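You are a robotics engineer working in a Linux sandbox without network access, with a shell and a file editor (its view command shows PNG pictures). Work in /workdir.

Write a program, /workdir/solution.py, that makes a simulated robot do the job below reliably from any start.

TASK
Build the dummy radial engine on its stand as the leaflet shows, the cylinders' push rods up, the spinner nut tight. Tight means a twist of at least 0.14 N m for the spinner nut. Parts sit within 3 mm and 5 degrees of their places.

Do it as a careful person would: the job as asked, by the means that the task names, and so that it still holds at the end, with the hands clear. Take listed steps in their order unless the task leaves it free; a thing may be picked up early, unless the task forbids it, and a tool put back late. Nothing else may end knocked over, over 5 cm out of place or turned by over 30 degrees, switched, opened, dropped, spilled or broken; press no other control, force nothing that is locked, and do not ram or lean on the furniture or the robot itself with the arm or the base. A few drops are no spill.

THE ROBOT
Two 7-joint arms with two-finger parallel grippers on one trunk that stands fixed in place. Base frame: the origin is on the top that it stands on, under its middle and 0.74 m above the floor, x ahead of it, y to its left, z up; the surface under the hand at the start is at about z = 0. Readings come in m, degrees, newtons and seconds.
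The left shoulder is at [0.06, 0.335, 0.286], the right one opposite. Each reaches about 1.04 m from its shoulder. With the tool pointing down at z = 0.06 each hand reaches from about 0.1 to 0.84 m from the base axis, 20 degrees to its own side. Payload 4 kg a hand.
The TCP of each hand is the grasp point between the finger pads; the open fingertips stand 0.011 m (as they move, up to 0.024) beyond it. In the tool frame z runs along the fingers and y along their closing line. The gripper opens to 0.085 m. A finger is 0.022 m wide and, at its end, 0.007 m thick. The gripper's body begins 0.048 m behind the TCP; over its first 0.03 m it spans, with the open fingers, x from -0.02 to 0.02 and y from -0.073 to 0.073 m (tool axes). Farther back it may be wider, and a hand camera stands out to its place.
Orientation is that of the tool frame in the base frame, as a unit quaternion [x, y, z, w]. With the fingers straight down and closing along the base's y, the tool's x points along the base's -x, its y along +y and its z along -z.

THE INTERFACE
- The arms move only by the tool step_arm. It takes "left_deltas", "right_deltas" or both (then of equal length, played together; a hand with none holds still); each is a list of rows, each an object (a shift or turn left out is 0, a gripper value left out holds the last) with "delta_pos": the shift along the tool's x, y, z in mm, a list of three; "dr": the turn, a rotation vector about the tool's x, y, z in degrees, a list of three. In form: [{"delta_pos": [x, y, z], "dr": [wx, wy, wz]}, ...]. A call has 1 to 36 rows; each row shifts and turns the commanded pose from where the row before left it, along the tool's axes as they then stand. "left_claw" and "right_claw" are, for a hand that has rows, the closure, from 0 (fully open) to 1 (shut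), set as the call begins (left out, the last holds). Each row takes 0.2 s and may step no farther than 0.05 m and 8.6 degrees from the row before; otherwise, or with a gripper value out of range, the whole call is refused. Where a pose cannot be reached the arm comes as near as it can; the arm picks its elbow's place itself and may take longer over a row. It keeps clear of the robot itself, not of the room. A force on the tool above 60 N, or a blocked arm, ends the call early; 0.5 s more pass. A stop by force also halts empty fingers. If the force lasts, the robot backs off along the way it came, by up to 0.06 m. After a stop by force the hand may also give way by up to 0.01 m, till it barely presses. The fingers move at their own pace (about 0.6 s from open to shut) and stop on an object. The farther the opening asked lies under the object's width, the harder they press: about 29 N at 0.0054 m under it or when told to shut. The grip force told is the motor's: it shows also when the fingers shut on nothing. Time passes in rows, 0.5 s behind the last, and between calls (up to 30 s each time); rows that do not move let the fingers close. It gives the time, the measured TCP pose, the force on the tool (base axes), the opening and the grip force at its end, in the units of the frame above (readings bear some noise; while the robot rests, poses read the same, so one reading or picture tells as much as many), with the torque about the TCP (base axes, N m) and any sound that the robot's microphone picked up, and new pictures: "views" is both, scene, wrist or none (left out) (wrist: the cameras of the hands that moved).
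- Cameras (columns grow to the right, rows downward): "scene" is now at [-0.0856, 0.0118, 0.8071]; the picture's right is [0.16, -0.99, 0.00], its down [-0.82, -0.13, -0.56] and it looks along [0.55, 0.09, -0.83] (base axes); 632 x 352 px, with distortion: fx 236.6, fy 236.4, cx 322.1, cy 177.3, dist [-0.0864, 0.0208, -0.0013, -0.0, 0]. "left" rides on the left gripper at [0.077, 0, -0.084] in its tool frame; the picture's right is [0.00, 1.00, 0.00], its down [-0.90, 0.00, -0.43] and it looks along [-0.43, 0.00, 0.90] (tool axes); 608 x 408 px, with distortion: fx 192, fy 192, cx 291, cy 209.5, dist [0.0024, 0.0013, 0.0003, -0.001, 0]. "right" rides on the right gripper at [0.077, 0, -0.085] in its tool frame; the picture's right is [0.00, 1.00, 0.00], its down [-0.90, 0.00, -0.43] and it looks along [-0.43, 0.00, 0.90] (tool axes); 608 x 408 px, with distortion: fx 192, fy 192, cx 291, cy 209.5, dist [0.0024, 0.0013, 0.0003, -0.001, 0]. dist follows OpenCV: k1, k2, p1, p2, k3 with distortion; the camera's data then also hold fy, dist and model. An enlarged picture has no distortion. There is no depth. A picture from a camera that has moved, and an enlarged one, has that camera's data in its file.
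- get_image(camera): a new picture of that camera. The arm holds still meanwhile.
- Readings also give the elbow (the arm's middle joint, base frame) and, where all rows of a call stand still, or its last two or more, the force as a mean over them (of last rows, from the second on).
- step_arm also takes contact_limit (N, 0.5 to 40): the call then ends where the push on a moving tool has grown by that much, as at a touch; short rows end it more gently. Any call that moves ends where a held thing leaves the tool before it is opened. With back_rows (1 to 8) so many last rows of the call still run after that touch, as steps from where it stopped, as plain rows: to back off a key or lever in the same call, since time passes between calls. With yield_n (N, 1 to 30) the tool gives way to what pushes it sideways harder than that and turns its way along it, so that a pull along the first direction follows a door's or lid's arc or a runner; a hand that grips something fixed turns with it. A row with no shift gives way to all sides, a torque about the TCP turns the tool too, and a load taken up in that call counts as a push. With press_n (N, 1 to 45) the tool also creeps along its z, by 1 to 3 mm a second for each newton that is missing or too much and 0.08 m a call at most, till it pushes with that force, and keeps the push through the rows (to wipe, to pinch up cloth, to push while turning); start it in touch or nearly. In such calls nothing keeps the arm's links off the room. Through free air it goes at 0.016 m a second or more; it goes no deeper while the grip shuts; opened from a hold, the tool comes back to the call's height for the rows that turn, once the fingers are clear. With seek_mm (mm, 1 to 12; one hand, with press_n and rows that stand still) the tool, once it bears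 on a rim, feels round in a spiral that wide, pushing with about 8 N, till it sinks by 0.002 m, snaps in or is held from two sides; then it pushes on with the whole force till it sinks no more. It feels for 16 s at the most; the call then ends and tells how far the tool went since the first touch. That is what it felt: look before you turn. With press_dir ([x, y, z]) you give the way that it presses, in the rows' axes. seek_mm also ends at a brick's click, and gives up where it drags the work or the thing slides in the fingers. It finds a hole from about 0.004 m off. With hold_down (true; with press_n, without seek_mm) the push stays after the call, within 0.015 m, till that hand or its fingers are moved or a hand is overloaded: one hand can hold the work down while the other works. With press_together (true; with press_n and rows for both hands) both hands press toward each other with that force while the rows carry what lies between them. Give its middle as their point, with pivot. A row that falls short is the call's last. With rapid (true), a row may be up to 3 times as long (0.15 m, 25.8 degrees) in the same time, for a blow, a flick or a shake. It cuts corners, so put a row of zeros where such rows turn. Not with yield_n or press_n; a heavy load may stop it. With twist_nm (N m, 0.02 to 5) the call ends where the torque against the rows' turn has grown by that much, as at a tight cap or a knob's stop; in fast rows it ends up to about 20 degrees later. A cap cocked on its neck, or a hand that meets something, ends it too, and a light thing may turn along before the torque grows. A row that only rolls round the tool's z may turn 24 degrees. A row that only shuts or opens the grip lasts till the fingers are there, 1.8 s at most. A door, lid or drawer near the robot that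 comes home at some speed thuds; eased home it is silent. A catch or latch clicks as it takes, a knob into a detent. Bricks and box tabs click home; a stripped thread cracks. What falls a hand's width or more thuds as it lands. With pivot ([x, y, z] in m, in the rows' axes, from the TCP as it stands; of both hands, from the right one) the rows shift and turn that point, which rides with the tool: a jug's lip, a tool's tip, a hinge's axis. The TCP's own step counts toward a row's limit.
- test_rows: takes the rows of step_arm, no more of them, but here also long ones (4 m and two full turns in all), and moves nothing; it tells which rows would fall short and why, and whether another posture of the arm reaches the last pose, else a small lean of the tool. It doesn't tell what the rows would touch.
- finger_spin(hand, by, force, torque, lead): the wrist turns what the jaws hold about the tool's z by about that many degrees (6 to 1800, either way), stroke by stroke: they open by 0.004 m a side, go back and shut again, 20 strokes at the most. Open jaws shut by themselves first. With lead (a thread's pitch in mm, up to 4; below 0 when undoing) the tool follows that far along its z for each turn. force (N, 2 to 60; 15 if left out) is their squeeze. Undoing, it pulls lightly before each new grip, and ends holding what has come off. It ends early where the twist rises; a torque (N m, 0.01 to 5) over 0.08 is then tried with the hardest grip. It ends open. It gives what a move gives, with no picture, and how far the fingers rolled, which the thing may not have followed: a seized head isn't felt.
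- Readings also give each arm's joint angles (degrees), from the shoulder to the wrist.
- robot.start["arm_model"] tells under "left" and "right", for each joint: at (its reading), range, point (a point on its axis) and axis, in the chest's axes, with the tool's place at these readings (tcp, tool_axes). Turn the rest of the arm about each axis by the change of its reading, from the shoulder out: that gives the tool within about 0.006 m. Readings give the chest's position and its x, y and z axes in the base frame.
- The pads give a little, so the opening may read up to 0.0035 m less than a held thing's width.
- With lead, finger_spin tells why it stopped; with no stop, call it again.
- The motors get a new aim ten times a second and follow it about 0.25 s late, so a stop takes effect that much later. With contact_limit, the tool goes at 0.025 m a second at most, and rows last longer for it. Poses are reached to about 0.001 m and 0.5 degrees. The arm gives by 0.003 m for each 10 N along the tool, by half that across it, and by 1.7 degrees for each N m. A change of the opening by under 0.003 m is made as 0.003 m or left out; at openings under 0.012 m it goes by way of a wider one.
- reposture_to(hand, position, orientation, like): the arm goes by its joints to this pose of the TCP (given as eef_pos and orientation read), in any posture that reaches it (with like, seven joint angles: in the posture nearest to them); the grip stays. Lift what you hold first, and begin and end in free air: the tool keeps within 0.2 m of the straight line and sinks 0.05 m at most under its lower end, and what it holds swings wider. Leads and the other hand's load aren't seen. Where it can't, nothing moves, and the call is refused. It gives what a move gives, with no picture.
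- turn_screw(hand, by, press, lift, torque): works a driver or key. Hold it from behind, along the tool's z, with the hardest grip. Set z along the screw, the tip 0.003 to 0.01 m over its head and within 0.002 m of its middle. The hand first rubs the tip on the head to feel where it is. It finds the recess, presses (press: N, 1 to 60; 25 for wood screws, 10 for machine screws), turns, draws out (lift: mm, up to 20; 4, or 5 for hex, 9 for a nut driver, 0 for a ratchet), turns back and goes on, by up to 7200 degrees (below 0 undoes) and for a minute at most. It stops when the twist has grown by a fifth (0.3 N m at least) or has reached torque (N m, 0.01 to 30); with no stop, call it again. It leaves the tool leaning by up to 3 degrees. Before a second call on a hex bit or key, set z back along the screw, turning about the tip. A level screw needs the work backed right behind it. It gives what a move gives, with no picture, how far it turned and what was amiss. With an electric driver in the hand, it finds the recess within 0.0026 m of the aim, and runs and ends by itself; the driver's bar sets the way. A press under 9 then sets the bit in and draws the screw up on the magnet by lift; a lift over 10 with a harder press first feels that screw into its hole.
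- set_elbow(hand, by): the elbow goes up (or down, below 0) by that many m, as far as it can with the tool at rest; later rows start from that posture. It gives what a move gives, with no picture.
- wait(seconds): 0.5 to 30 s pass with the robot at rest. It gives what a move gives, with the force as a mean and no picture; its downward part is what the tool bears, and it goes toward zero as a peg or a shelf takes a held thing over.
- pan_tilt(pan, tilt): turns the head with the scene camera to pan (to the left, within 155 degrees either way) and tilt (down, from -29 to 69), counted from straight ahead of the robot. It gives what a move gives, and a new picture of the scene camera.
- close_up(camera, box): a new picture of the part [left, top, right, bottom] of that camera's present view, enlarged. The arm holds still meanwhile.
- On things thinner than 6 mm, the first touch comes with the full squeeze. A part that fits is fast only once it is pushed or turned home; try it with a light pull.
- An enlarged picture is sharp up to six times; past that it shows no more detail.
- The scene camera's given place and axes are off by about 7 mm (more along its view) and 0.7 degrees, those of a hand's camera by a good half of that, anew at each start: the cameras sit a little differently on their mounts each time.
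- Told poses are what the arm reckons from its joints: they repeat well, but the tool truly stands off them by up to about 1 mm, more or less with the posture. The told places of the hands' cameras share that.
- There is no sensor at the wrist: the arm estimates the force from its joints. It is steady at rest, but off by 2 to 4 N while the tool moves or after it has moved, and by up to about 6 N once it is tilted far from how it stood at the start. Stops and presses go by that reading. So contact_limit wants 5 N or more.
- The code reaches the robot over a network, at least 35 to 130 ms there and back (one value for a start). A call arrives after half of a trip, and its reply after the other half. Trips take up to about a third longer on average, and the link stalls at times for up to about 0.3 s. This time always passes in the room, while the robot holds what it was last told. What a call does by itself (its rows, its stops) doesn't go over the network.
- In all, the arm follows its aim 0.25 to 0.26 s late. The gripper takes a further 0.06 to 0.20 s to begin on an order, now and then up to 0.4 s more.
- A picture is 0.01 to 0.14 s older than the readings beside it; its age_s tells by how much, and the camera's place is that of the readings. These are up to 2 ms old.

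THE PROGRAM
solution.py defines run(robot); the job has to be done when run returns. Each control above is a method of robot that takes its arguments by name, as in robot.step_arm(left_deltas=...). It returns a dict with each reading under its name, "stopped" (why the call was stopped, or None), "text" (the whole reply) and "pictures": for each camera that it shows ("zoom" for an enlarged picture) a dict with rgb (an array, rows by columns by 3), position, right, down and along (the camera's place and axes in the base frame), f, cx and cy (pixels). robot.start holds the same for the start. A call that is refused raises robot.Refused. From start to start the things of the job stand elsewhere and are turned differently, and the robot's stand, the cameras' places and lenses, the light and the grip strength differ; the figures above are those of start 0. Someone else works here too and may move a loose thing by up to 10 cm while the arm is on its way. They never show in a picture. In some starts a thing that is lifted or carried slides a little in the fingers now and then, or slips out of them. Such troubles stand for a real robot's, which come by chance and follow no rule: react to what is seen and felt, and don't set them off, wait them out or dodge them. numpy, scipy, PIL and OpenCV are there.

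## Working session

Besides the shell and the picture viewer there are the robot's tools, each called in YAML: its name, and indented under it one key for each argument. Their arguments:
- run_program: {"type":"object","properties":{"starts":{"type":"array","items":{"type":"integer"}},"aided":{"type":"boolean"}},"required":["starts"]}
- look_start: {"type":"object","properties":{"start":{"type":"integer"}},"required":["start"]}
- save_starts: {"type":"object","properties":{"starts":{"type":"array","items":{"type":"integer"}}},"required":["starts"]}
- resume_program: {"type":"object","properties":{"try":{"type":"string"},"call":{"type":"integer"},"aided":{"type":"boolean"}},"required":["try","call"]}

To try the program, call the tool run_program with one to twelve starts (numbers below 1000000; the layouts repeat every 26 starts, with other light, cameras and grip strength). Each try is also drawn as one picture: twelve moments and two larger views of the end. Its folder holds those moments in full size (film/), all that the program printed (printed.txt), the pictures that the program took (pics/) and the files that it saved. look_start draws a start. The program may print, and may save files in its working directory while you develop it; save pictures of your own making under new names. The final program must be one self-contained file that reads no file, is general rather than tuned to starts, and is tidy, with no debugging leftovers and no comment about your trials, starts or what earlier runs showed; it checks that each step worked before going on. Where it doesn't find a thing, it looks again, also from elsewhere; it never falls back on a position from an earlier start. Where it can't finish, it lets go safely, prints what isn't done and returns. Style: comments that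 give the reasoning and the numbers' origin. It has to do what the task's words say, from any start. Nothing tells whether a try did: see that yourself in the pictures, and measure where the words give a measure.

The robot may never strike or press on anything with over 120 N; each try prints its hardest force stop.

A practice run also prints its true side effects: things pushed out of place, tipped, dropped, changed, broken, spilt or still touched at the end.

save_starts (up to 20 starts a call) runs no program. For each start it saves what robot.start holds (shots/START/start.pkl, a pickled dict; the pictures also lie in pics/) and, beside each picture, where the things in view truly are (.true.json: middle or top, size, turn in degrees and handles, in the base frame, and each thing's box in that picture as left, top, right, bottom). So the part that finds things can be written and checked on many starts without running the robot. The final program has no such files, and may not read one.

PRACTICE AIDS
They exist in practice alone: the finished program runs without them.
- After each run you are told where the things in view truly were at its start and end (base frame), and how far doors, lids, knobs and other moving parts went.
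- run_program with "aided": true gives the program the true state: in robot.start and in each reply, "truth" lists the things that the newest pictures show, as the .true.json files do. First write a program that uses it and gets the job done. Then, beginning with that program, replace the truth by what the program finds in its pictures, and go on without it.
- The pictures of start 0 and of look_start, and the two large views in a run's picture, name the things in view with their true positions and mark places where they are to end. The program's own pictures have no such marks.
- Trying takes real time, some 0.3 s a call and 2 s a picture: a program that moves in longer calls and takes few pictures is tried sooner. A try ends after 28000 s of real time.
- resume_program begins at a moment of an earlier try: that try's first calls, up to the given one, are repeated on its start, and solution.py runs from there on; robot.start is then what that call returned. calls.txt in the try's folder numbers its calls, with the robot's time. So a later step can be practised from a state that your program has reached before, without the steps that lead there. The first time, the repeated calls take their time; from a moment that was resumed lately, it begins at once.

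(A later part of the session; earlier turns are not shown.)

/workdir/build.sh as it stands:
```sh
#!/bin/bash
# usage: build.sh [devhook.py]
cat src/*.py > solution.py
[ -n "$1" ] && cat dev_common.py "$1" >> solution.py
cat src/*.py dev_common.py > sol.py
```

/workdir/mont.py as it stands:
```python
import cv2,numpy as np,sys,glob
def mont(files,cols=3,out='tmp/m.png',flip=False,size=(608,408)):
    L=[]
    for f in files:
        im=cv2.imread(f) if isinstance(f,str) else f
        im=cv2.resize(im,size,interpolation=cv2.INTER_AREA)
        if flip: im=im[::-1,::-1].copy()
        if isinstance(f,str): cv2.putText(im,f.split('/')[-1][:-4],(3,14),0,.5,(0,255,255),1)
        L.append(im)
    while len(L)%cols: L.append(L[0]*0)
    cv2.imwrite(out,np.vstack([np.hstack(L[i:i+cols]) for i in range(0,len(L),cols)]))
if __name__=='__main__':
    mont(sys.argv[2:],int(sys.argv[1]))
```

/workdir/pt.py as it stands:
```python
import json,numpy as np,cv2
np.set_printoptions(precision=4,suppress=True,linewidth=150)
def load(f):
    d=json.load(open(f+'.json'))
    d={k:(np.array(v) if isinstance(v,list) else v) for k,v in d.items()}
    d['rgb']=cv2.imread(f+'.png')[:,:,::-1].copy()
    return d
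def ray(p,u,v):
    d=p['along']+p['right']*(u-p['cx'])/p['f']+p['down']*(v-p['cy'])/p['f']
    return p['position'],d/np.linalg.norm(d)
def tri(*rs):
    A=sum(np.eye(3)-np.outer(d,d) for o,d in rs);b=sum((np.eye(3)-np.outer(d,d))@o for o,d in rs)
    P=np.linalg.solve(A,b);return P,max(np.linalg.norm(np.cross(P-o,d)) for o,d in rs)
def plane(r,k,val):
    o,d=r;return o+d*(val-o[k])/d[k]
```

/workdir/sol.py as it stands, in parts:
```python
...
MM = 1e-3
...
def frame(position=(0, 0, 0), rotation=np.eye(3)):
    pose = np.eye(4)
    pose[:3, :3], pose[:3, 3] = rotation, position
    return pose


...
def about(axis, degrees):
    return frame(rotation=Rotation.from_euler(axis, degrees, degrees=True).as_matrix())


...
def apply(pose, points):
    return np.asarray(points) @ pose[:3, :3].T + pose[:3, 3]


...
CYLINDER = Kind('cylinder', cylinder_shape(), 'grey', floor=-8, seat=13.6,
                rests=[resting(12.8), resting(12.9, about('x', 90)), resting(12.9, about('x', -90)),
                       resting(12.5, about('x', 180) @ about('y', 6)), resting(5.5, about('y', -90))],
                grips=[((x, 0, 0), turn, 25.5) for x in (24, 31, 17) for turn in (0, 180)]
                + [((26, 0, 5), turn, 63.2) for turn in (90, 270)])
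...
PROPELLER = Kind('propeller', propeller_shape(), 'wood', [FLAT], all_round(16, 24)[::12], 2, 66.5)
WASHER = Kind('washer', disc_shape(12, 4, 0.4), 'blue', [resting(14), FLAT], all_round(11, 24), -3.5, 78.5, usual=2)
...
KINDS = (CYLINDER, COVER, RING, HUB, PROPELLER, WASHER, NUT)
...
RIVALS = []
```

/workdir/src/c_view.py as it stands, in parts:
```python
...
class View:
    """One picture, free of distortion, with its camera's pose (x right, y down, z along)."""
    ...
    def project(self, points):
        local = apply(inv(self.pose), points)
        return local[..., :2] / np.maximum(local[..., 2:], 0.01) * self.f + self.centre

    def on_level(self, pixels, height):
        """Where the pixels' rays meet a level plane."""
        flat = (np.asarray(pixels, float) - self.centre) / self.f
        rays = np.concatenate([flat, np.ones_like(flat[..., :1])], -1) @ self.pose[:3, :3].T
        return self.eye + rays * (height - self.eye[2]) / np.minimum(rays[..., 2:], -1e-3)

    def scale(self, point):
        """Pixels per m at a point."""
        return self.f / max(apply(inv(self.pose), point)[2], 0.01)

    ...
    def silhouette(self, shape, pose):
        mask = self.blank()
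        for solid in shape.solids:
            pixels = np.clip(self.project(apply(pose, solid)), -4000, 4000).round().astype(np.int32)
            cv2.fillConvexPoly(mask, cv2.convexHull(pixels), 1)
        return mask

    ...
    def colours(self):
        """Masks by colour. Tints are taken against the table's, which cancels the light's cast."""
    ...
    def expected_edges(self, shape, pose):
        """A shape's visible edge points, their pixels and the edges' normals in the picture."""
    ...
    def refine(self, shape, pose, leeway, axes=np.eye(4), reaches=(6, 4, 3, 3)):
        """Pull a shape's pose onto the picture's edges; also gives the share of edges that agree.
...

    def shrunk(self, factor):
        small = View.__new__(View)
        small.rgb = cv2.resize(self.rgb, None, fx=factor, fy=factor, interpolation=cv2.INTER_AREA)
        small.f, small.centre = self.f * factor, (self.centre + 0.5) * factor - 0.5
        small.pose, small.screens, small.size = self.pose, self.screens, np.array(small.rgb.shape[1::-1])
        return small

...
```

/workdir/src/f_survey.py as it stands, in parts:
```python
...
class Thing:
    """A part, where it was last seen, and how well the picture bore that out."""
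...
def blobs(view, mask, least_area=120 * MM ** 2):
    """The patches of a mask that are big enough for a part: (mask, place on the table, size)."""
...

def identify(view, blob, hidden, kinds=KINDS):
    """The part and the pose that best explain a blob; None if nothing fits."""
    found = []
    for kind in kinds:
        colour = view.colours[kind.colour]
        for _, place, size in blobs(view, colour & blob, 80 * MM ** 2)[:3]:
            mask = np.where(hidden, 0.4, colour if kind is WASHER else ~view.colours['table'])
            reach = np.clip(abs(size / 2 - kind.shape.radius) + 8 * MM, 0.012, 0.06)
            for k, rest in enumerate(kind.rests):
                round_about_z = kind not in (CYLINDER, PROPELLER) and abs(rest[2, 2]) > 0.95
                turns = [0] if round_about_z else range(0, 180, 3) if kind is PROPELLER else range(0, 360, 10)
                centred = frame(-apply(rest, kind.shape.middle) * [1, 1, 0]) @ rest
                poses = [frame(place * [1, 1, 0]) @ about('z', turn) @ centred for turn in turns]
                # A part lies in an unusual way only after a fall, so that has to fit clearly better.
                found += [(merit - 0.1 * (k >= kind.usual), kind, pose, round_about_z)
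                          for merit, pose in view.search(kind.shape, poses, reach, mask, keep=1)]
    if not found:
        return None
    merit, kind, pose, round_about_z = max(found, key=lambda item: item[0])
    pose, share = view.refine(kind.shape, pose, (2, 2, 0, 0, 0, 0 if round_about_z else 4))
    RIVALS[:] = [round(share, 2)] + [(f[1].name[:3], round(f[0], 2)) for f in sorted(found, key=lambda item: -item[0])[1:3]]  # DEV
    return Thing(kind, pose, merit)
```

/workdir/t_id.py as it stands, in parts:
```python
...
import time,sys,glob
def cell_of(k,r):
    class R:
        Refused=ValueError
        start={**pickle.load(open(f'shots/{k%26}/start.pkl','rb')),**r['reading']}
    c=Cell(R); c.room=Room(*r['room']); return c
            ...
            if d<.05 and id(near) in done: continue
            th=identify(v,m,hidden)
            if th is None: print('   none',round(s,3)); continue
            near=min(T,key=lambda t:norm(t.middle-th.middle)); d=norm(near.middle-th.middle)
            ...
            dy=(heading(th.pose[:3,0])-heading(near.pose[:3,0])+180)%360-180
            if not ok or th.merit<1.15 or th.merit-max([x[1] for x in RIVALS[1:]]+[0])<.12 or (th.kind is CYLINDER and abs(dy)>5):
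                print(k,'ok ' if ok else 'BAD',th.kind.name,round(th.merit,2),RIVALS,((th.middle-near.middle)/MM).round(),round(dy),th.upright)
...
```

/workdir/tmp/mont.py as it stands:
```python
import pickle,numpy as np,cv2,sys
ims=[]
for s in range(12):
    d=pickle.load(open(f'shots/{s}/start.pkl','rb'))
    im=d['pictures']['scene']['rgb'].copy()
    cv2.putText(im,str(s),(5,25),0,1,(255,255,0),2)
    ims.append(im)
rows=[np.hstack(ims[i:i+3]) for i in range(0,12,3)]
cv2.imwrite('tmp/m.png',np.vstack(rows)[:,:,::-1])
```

```bash
cd /workdir && python - <<'E'
p='/workdir/src/c_view.py'; s=open(p).read()
s=s[:s.index('    def shrunk(self')]+'''    def patch(self, point, radius):
        """The part of the picture around a point, at 0.7 mm a pixel or coarser, which is enough for searching."""
        pixel, half = self.project(point), radius * self.scale(point)
        low = np.clip(pixel - half, 0, self.size - 16).astype(int)
        high = np.clip(pixel + half, low + 16, self.size).astype(int)
        factor = min(1.0, 1 / (0.7 * MM * self.scale(point)))
        patch = View.__new__(View)
        patch.cut = lambda image: cv2.resize(image[low[1]:high[1], low[0]:high[0]], None, fx=factor, fy=factor,
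                                             interpolation=cv2.INTER_AREA)
        patch.rgb, patch.f, patch.centre = patch.cut(self.rgb), self.f * factor, (self.centre - low + 0.5) * factor - 0.5
        patch.pose, patch.screens, patch.size = self.pose, self.screens, np.array(patch.rgb.shape[1::-1])
        return patch

    @cached_property
    def edge_maps(self):
        """For eight directions of the normal: how well each pixel passes for such an edge."""
        dx, dy = (cv2.Sobel(self.soft, cv2.CV_32F, k, 1 - k) / 8 for k in (1, 0))
        whole = (dx ** 2 + dy ** 2).sum(2) + 1e-6
        maps = []
        for a in np.arange(8) * np.pi / 8:
            across = ((dx * np.cos(a) + dy * np.sin(a)) ** 2).sum(2)
            maps.append((across / whole) ** 2 * np.sqrt(whole) / (np.sqrt(whole) + 6))
        return np.array(maps, np.float32)

    def search(self, shape, poses, reach, mask=None, keep=3):
        """Slide each pose level by up to reach; the best few as (merit, pose), best first.

        The merit is the edges' mean response and, with a mask, how much more of the silhouette
        it fills than of a band around it.
        """
        middle = apply(poses[0], shape.middle)
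        patch = self.patch(middle, 1.3 * (shape.radius + reach) + 5 * MM)
        span = int(reach * patch.scale(middle)) + 1
        band = max(2, int(3 * MM * patch.scale(middle)))
        maps = np.pad(patch.edge_maps, ((0, 0), (span, span), (span, span)))
        windows = np.lib.stride_tricks.sliding_window_view(maps, (2 * span + 1,) * 2, axis=(1, 2))
        if mask is not None:
            mask = np.pad(patch.cut(mask.astype(np.float32)), span)
        found = []
        for pose in poses:
            _, pixels, normals = patch.expected_edges(shape, pose)
            inside = ((pixels >= 0) & (pixels <= patch.size - 1)).all(1)
            if inside.sum() < max(20, len(inside) / 3):
                continue
            some = np.flatnonzero(inside)[::max(1, inside.sum() // 150)]
            u, v = pixels[some].round().astype(int).T
            bins = np.round(np.arctan2(normals[some, 1], normals[some, 0]) * 8 / np.pi).astype(int) % 8
            merit = windows[bins, v, u].mean(0)
            if mask is not None:
                body = patch.silhouette(shape, pose)
                grown = cv2.dilate(body, np.ones((2 * band + 1,) * 2, np.uint8))
                x, y, w, h = cv2.boundingRect(grown)
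                weights = body / body.sum() - (grown - body) / max(1, (grown - body).sum())
                merit = merit + cv2.matchTemplate(mask[y:y + h + 2 * span, x:x + w + 2 * span],
                                                  weights[y:y + h, x:x + w].astype(np.float32), cv2.TM_CCORR)
            row, column = np.unravel_index(merit.argmax(), merit.shape)
            middle = apply(pose, shape.middle)
            moved = patch.on_level(patch.project(middle) + [column - span, row - span], middle[2])
            found.append((float(merit.max()), frame(moved - middle) @ pose))
        return sorted(found, key=lambda item: -item[0])[:keep]
'''
open(p,'w').write(s)
p='/workdir/src/f_survey.py'; s=open(p).read()
s=s[:s.index('def identify(')]+'''def match(view, kind, rest, blob, place, reach):
    """The best fit of a part that rests so near a place: (how well it explains the blob, thing)."""
    shape, on_peg = kind.shape, kind is WASHER and rest[2, 3] > 0.01
    mask = view.colours['blue'] if on_peg else ~view.colours['table']
    is_round = kind not in (CYLINDER, PROPELLER) and abs(rest[2, 2]) > 0.95
    turns = [0] if is_round else range(0, 180, 3) if kind is PROPELLER else range(0, 360, 10)
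    centred = frame(-apply(rest, shape.middle) * [1, 1, 0]) @ rest
    poses = [frame(place * [1, 1, 0]) @ about('z', turn) @ centred for turn in turns]
    fits = []
    for _, pose in view.search(shape, poses, reach, mask):
        pose, share = view.refine(shape, pose, (2, 2, 0, 0, 0, 0 if is_round else 5))
        for merit, _ in view.search(shape, [pose], 0, mask):
            body = view.silhouette(shape, pose) > 0
            explained = (body & blob).sum() / max(1, (mask & blob).sum())
            fits.append((merit + share + min(explained, 0.9), Thing(kind, pose, merit + share)))
    return max(fits, key=lambda fit: fit[0], default=(0, None))


def identify(view, blob, kinds=KINDS):
    """The part and the pose that best explain a blob; None if nothing fits."""
    fits = [(0, None)]
    for usual in True, False:
        for kind in kinds:
            colour = view.colours[kind.colour] & blob
            patches = blobs(view, colour, 80 * MM ** 2)
            if not patches or colour.sum() < 0.3 * blob.sum() * (kind is not WASHER):
                continue
            v, u = np.nonzero(colour)
            place, size = view.on_level([u.mean(), v.mean()], 0.012), max(patch[2] for patch in patches)
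            reach = np.clip(abs(size / 2 - kind.shape.radius) + 6 * MM, 0.01, 0.05)
            for rest in kind.rests[:kind.usual] if usual else kind.rests[kind.usual:]:
                score, thing = match(view, kind, rest, blob, place, reach)
                # A part lies in an unusual way only after a fall, so that has to fit clearly better.
                fits.append((score - 0.15 * (not usual), thing))
        if max(fit[0] for fit in fits) > 9:
            break
    RIVALS[:] = [(f[1].kind.name[:3], float(round(f[0], 2))) for f in sorted(fits, key=lambda item: -item[0])[:3] if f[1]]  # DEV
    return max(fits, key=lambda fit: fit[0])[1]
'''
open(p,'w').write(s)
s=open('t_id.py').read()
s=s.replace("th=identify(v,m,hidden)","th=identify(v,m)").replace("if th is None: print('   none',round(s,3)); continue","if th is None: continue")
s=s.replace("d<.03","d<.045").replace("if not ok or th.merit<1.15 or th.merit-max([x[1] for x in RIVALS[1:]]+[0])<.12 or (th.kind is CYLINDER and abs(dy)>5):","G.append(th.merit) if ok else None\n            if (not ok and th.merit>1.3) or ok and (th.merit<1.7 or RIVALS[0][1]-max([x[1] for x in RIVALS[1:]]+[0])<.25 or (th.kind is CYLINDER and abs(dy)>5)):")
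s=s.replace("def cell_of","G=[]\ndef cell_of").replace("        px=np","        hidden=cv2.dilate(hidden.astype(np.uint8),np.ones((9,9)))>0\n        px=np")
s+="  print(np.percentile(G,[0,10,50,100]))\n"
open('t_id.py','w').write(s)
E
./build.sh && python t_id.py
```

```text
28 ok  spinner nut 1.92 [('spi', 2.82), ('spi', 2.74), ('dri', 2.52)] [29. -2. -0.] 174 False
28 BAD spinner nut 1.43 [('spi', 1.43), ('cyl', 1.27), ('cyl', 1.18)] [-27. -67.   7.] -167 False
28 BAD drive hub 2.06 [('dri', 2.06), ('spi', 1.38), ('dri', 1.3)] [25. -5. -0.] 125 True
28 BAD drive hub 1.67 [('dri', 1.63), ('cyl', 1.56), ('spi', 1.5)] [84. 77. -3.] -96 False
28 BAD spinner nut 1.41 [('spi', 1.41), ('dri', 1.39), ('spi', 1.28)] [  9. -37.  -3.] 49 False
28 missed [] 25
30 ok  cylinder 1.81 [('cyl', 2.71), ('cyl', 2.64), ('cyl', 2.27)] [-13. -11.  -0.] 1 True
30 ok  propeller 1.63 [('pro', 2.53), ('dri', 1.92), ('cyl', 1.64)] [-7. -8. -0.] 1 True
30 missed [] 16
34 ok  cylinder 1.92 [('cyl', 2.82), ('cyl', 2.6), ('spi', 2.18)] [ 3. -1. -0.] 0 True
34 ok  cylinder 1.98 [('cyl', 2.88), ('cyl', 2.64), ('cyl', 2.32)] [ 4. -1. -0.] 1 True
34 BAD cylinder 1.36 [('cyl', 1.71), ('cyl', 1.66), ('cyl', 1.57)] [115. -40.   7.] -146 False
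34 ok  spinner nut 1.95 [('spi', 2.85), ('spi', 2.78), ('dri', 2.61)] [ 5. -2. -0.] -176 False
34 missed [] 22
38 BAD spinner nut 1.4 [('spi', 1.4), ('cyl', 1.38), ('spi', 1.25)] [ 4. 14.  8.] 3 False
38 BAD spinner nut 1.37 [('spi', 1.37), ('cyl', 1.35), ('dri', 1.31)] [ 4. 15.  8.] -20 False
38 BAD cylinder 1.37 [('cyl', 1.44), ('cyl', 1.44), ('cyl', 1.39)] [68. 87.  7.] 99 False
38 ok  cylinder 2.15 [('cyl', 3.05), ('cyl', 2.84), ('cyl', 2.69)] [12.  2. -0.] 0 True
38 missed ['cylinder'] 25
39 ok  spinner nut 1.94 [('spi', 2.84), ('spi', 2.82), ('dri', 2.58)] [ -7. -15.  -0.] 2 False
39 BAD cylinder 1.39 [('cyl', 1.46), ('spi', 1.44), ('cyl', 1.42)] [-149.  140.   -2.] 131 False
39 missed ['cylinder'] 20
46 ok  spinner nut 1.81 [('spi', 2.71), ('dri', 2.47), ('spi', 2.24)] [24. -2. -0.] -11 False
46 BAD drive hub 1.91 [('dri', 1.91), ('spi', 1.41), ('dri', 1.3)] [21. -8. -0.] 0 True
46 ok  cylinder 2.24 [('cyl', 3.14), ('cyl', 2.91), ('cyl', 2.82)] [20. -6.  0.] 0 True
46 BAD spinner nut 1.34 [('spi', 1.45), ('spi', 1.31), ('cyl', 1.28)] [-31.  65.   0.] -134 False
46 ok  cover 2.36 [('cov', 3.26), ('cov', 3.02), ('cyl', 1.71)] [22. -4.  0.] 8 True
46 BAD cylinder 1.4 [('cyl', 1.6), ('spi', 1.51), ('spi', 1.45)] [205.  84.   0.] 10 True
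46 missed [] 30
[1.633043   1.92534158 2.16609108 2.54502768]
```

```bash
cd /workdir && ls runs/012_start1/ | grep -v pkl | tr '\n' ' '; python mont.py 3 $(ls runs/012_start1/v*held.jpg runs/011_start1/v*held.jpg | head -8) start0/pics/000_left.png; cat t_held.py | head -30
```

```text
bias.txt calls.txt film film.png pics printed.txt solution.py v001_sight.jpg v003_held.jpg v005_fitted.jpg v006_sight.jpg v008_held.jpg v010_fitted.jpg v011_sight.jpg v013_held.jpg v015_fitted.jpg v016_sight.jpg v018_held.jpg v020_fitted.jpg v021_sight.jpg v023_held.jpg v025_fitted.jpg v026_sight.jpg v028_held.jpg v030_sight.jpg v032_held.jpg v034_spun.jpg v035_spun.jpg v036_spun.jpg v037_spun.jpg import pickle, time
from sol import *
import pt
log=pickle.load(open('runs/008_start1/log.pkl','rb'))
M=[]
for e in log[:30]:
    s=e['s']; T=frame(s['left_eef_pos'],Rotation.from_quat(s['left_orientation']).as_matrix())
    M.append(step_of(inv(T)@View(e['pic']).told))
print(np.mean(M,0)[:3]/MM,np.std(M,0)[:3]/MM)
for k in range(6):
    s=pickle.load(open(f'shots/{k}/start.pkl','rb'))
    for h in ('left','right'):
        T=frame(s[h+'_eef_pos'],Rotation.from_quat(s[h+'_orientation']).as_matrix())
        c=Chain(s['arm_model'][h],s['chest position'])
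        print(k,h,((inv(T)@View(s['pictures'][h]).told)[:3,3]/MM).round(1),(apply(inv(c.tool),c.points[6])/MM).round(1),end=' | ')
    print()
mount=nudge(np.mean(M,0))
X=nudge(np.array([-3.3,-3.56,1.86,-0.39,-0.07,-0.07])*np.repeat([MM,DEG],3))
kind=CYLINDER
grasp = shift(kind.hold[0], 0, kind.hold[1]) @ FINGERS_DOWN @ shift(z=-fingertip(kind.width))
for n in ('031','055','078'):
    v=View(pt.load(f'runs/010_start1/pics/{n}_zoom'),X); T=v.told@inv(mount)
    v.screens=[(hand_shape(.0257,False),T)]
    exp=T@inv(grasp); t=time.time()
    poses=[T@shift(z=z+.016)@about('y',a)@shift(z=-.016)@inv(grasp) for z in (0,.003,.006) for a in range(-12,13,4)]
    for m,p in v.search(kind.shape,poses,.008,keep=5):
        q,share=v.refine(kind.shape,p,(2,2,2,2,2,2))
        print(n,round(m,3),fmt(inv(exp)@p),fmt(inv(exp)@q),round(share,2))
    print(time.time()-t)
```

View /workdir/tmp/m.png

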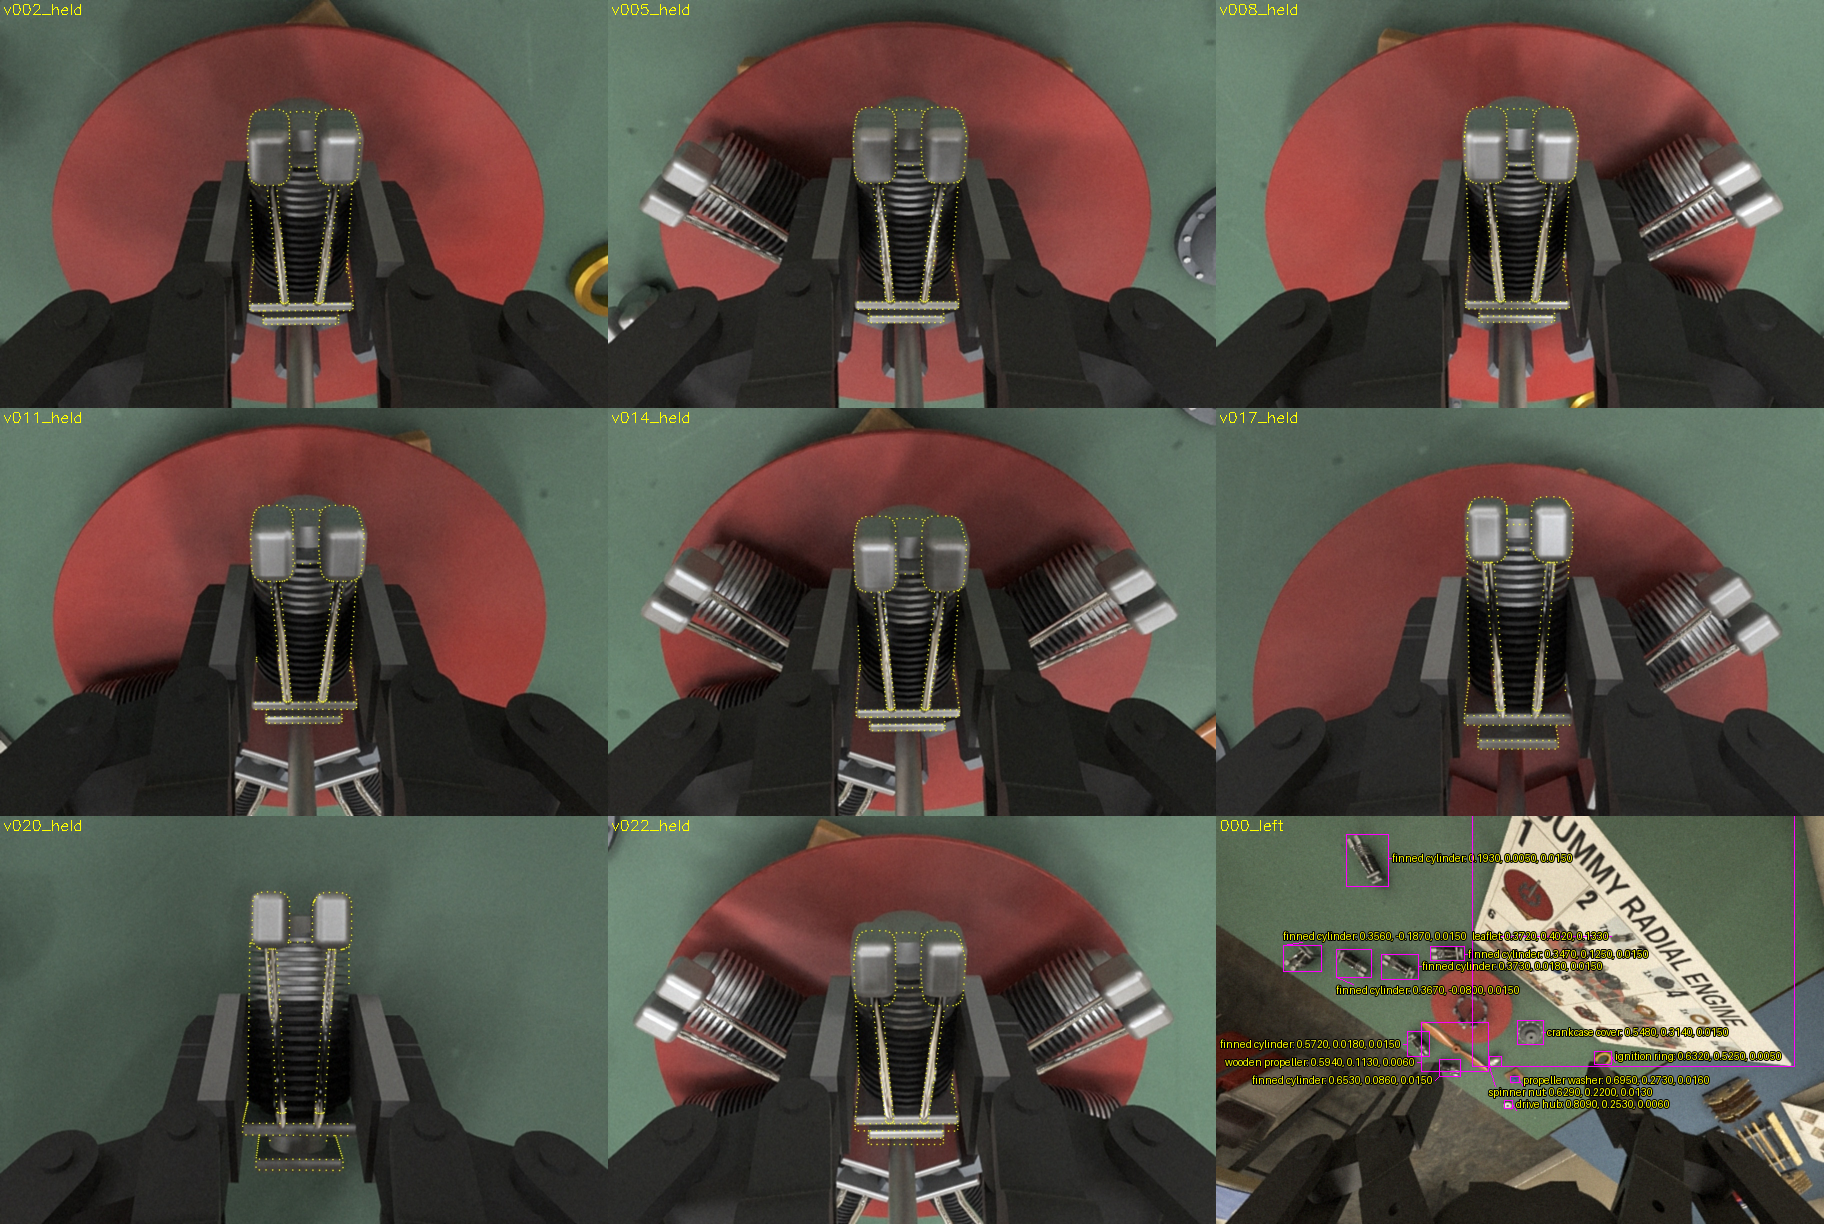

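```bash
cd /workdir && grep -hE "^(fitted|held|depth|sight|nut depth)" runs/011_start1/printed.txt | cut -c1-110 | tail -22; echo; grep -hE "^(fitted|held|depth|sight|nut depth)" runs/012_start1/printed.txt | cut -c1-110;  python mont.py 4 $(ls runs/012_start1/v*held.jpg runs/012_start1/v*fitted.jpg)
```

```text
held cylinder 0.51 0.79 [[-0.64 -0.63  0.24] [ 0.32  0.19 -0.57]]
sight cylinder 1.46 0.75 [[ 0.4  -1.16 -0.  ] [-0.   -0.   -0.25]]
held cylinder 0.61 0.66 [[-3.56 -0.46  0.28] [ 0.01  0.39 -0.15]]
depth [[-1.71  0.91  0.45] [ 0.02 -0.03 -0.08]]
fitted 0.75 [[0.22 0.7  0.22] [ 0.33 -0.02  0.13]]
sight cover 1.5 0.87 [[-0.93  0.12  0.  ] [0. 0. 0.]]
held cover 0.44 0.88 [[-0.47 -0.55  0.1 ] [-0.25  0.02  0.14]]
depth [[ 0. -0. -3.] [0. 0. 0.]]
fitted 0.82 [[ 0.01 -0.02  0.88] [ 0.04  0.08 -0.01]]
sight ignition ring 1.37 0.95 [[-0.45  0.12 -0.  ] [ 0. -0. -0.]]
held ignition ring 0.62 0.95 [[-0.66  0.83  0.14] [0.38 0.02 0.  ]]
depth [[-0.26 -0.05  0.83] [-0.14 -0.03  0.06]]
fitted 0.87 [[-0.22  0.2   0.65] [ 0.25 -0.02 -0.04]]
sight drive hub 1.57 0.82 [[ 0.33 -0.54  0.  ] [-0. -0. -0.]]
held drive hub 0.52 0.83 [[0.5  0.68 0.06] [-0.01 -0.01  0.01]]
depth [[-0.01  0.55  0.95] [0.28 0.01 0.23]]
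fitted 0.75 [[-0.29 -0.12  0.16] [-0.02 -0.01  0.  ]]
sight propeller 1.6 0.8 [[ 0.49 -0.69 -0.  ] [-0.   -0.   -0.44]]
held propeller 0.55 0.77 [[1.1  0.05 0.04] [-0.01 -0.37 -0.4 ]]
depth [[ 0.34  0.09 14.01] [-0.13 -0.12  0.12]]
fitted 0.71 [[0.07 0.1  0.27] [ 0.14 -0.16  0.57]]
sight washer 0.82 0.77 [[-1.23  0.49 -0.  ] [ 0. -0.  0.]]

sight cover 1.57 0.94 [[-0.16  0.04  0.53] [ 0.  0. -0.]]
held cover 0.49 0.83 [[0.17 0.02 0.34] [-0.13  0.04  0.04]]
depth [[0.12 0.53 0.64] [0.03 0.1  0.21]]
fitted 0.92 [[0.   0.52 0.72] [-0.02  0.02  0.01]]
sight ignition ring 1.34 0.98 [[ 0.07 -0.61  0.53] [-0.  0.  0.]]
held ignition ring 0.69 0.95 [[ 0.18 -0.04  0.15] [-0.16  0.31 -0.  ]]
depth [[-0.37 -0.07  0.69] [-0.18 -0.05  0.09]]
fitted 0.91 [[-0.34  0.06  0.43] [-0.1   0.2   0.03]]
sight drive hub 1.66 0.86 [[0.14 0.07 0.53] [-0. -0.  0.]]
held drive hub 0.56 0.94 [[ 0.54 -1.53  0.03] [-0.16 -0.03 -0.01]]
depth [[0.02 0.01 0.34] [-0.24 -0.18 -0.1 ]]
fitted 0.86 [[ 0.15 -0.15 -0.1 ] [-0.09 -0.04  0.01]]
sight propeller 1.58 0.79 [[ 0.1  -0.2   0.53] [-0.   -0.   -0.34]]
held propeller 0.56 0.72 [[0.2  0.07 0.02] [-0.01 -0.16 -0.6 ]]
depth [[-0.1  -0.36  0.43] [-0.01 -0.14 -0.27]]
fitted 0.65 [[-0.   -0.33  0.08] [ 0.12 -0.25  0.04]]
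sight washer 0.82 0.93 [[-0.43  0.11  0.53] [ 0. -0.  0.]]
held washer 0.74 0.9 [[ 1.29  0.25 -0.03] [-0.01  0.05  0.  ]]
depth [[-0.3   0.23  4.71] [-0.14  0.08  0.06]]
fitted 0.82 [[0.55 0.32 0.08] [0.01 0.01 0.  ]]
sight spinner nut 1.16 0.49 [[-0.53 -5.08  0.89] [-15.02  -0.    -0.  ]]
held spinner nut 0.5 0.6 [[0.21 0.   0.13] [ 0.06 -0.06 -0.05]]
sight spinner nut 0.8 0.83 [[ 0.69 -0.04  0.53] [ 0.  0. -0.]]
held spinner nut 0.52 0.4 [[-2.32 -2.28  0.  ] [ 0.   -0.05  0.  ]]
nut depth [[ 0.55  0.36 13.04] [-0.18 -0.1  -0.27]]
```

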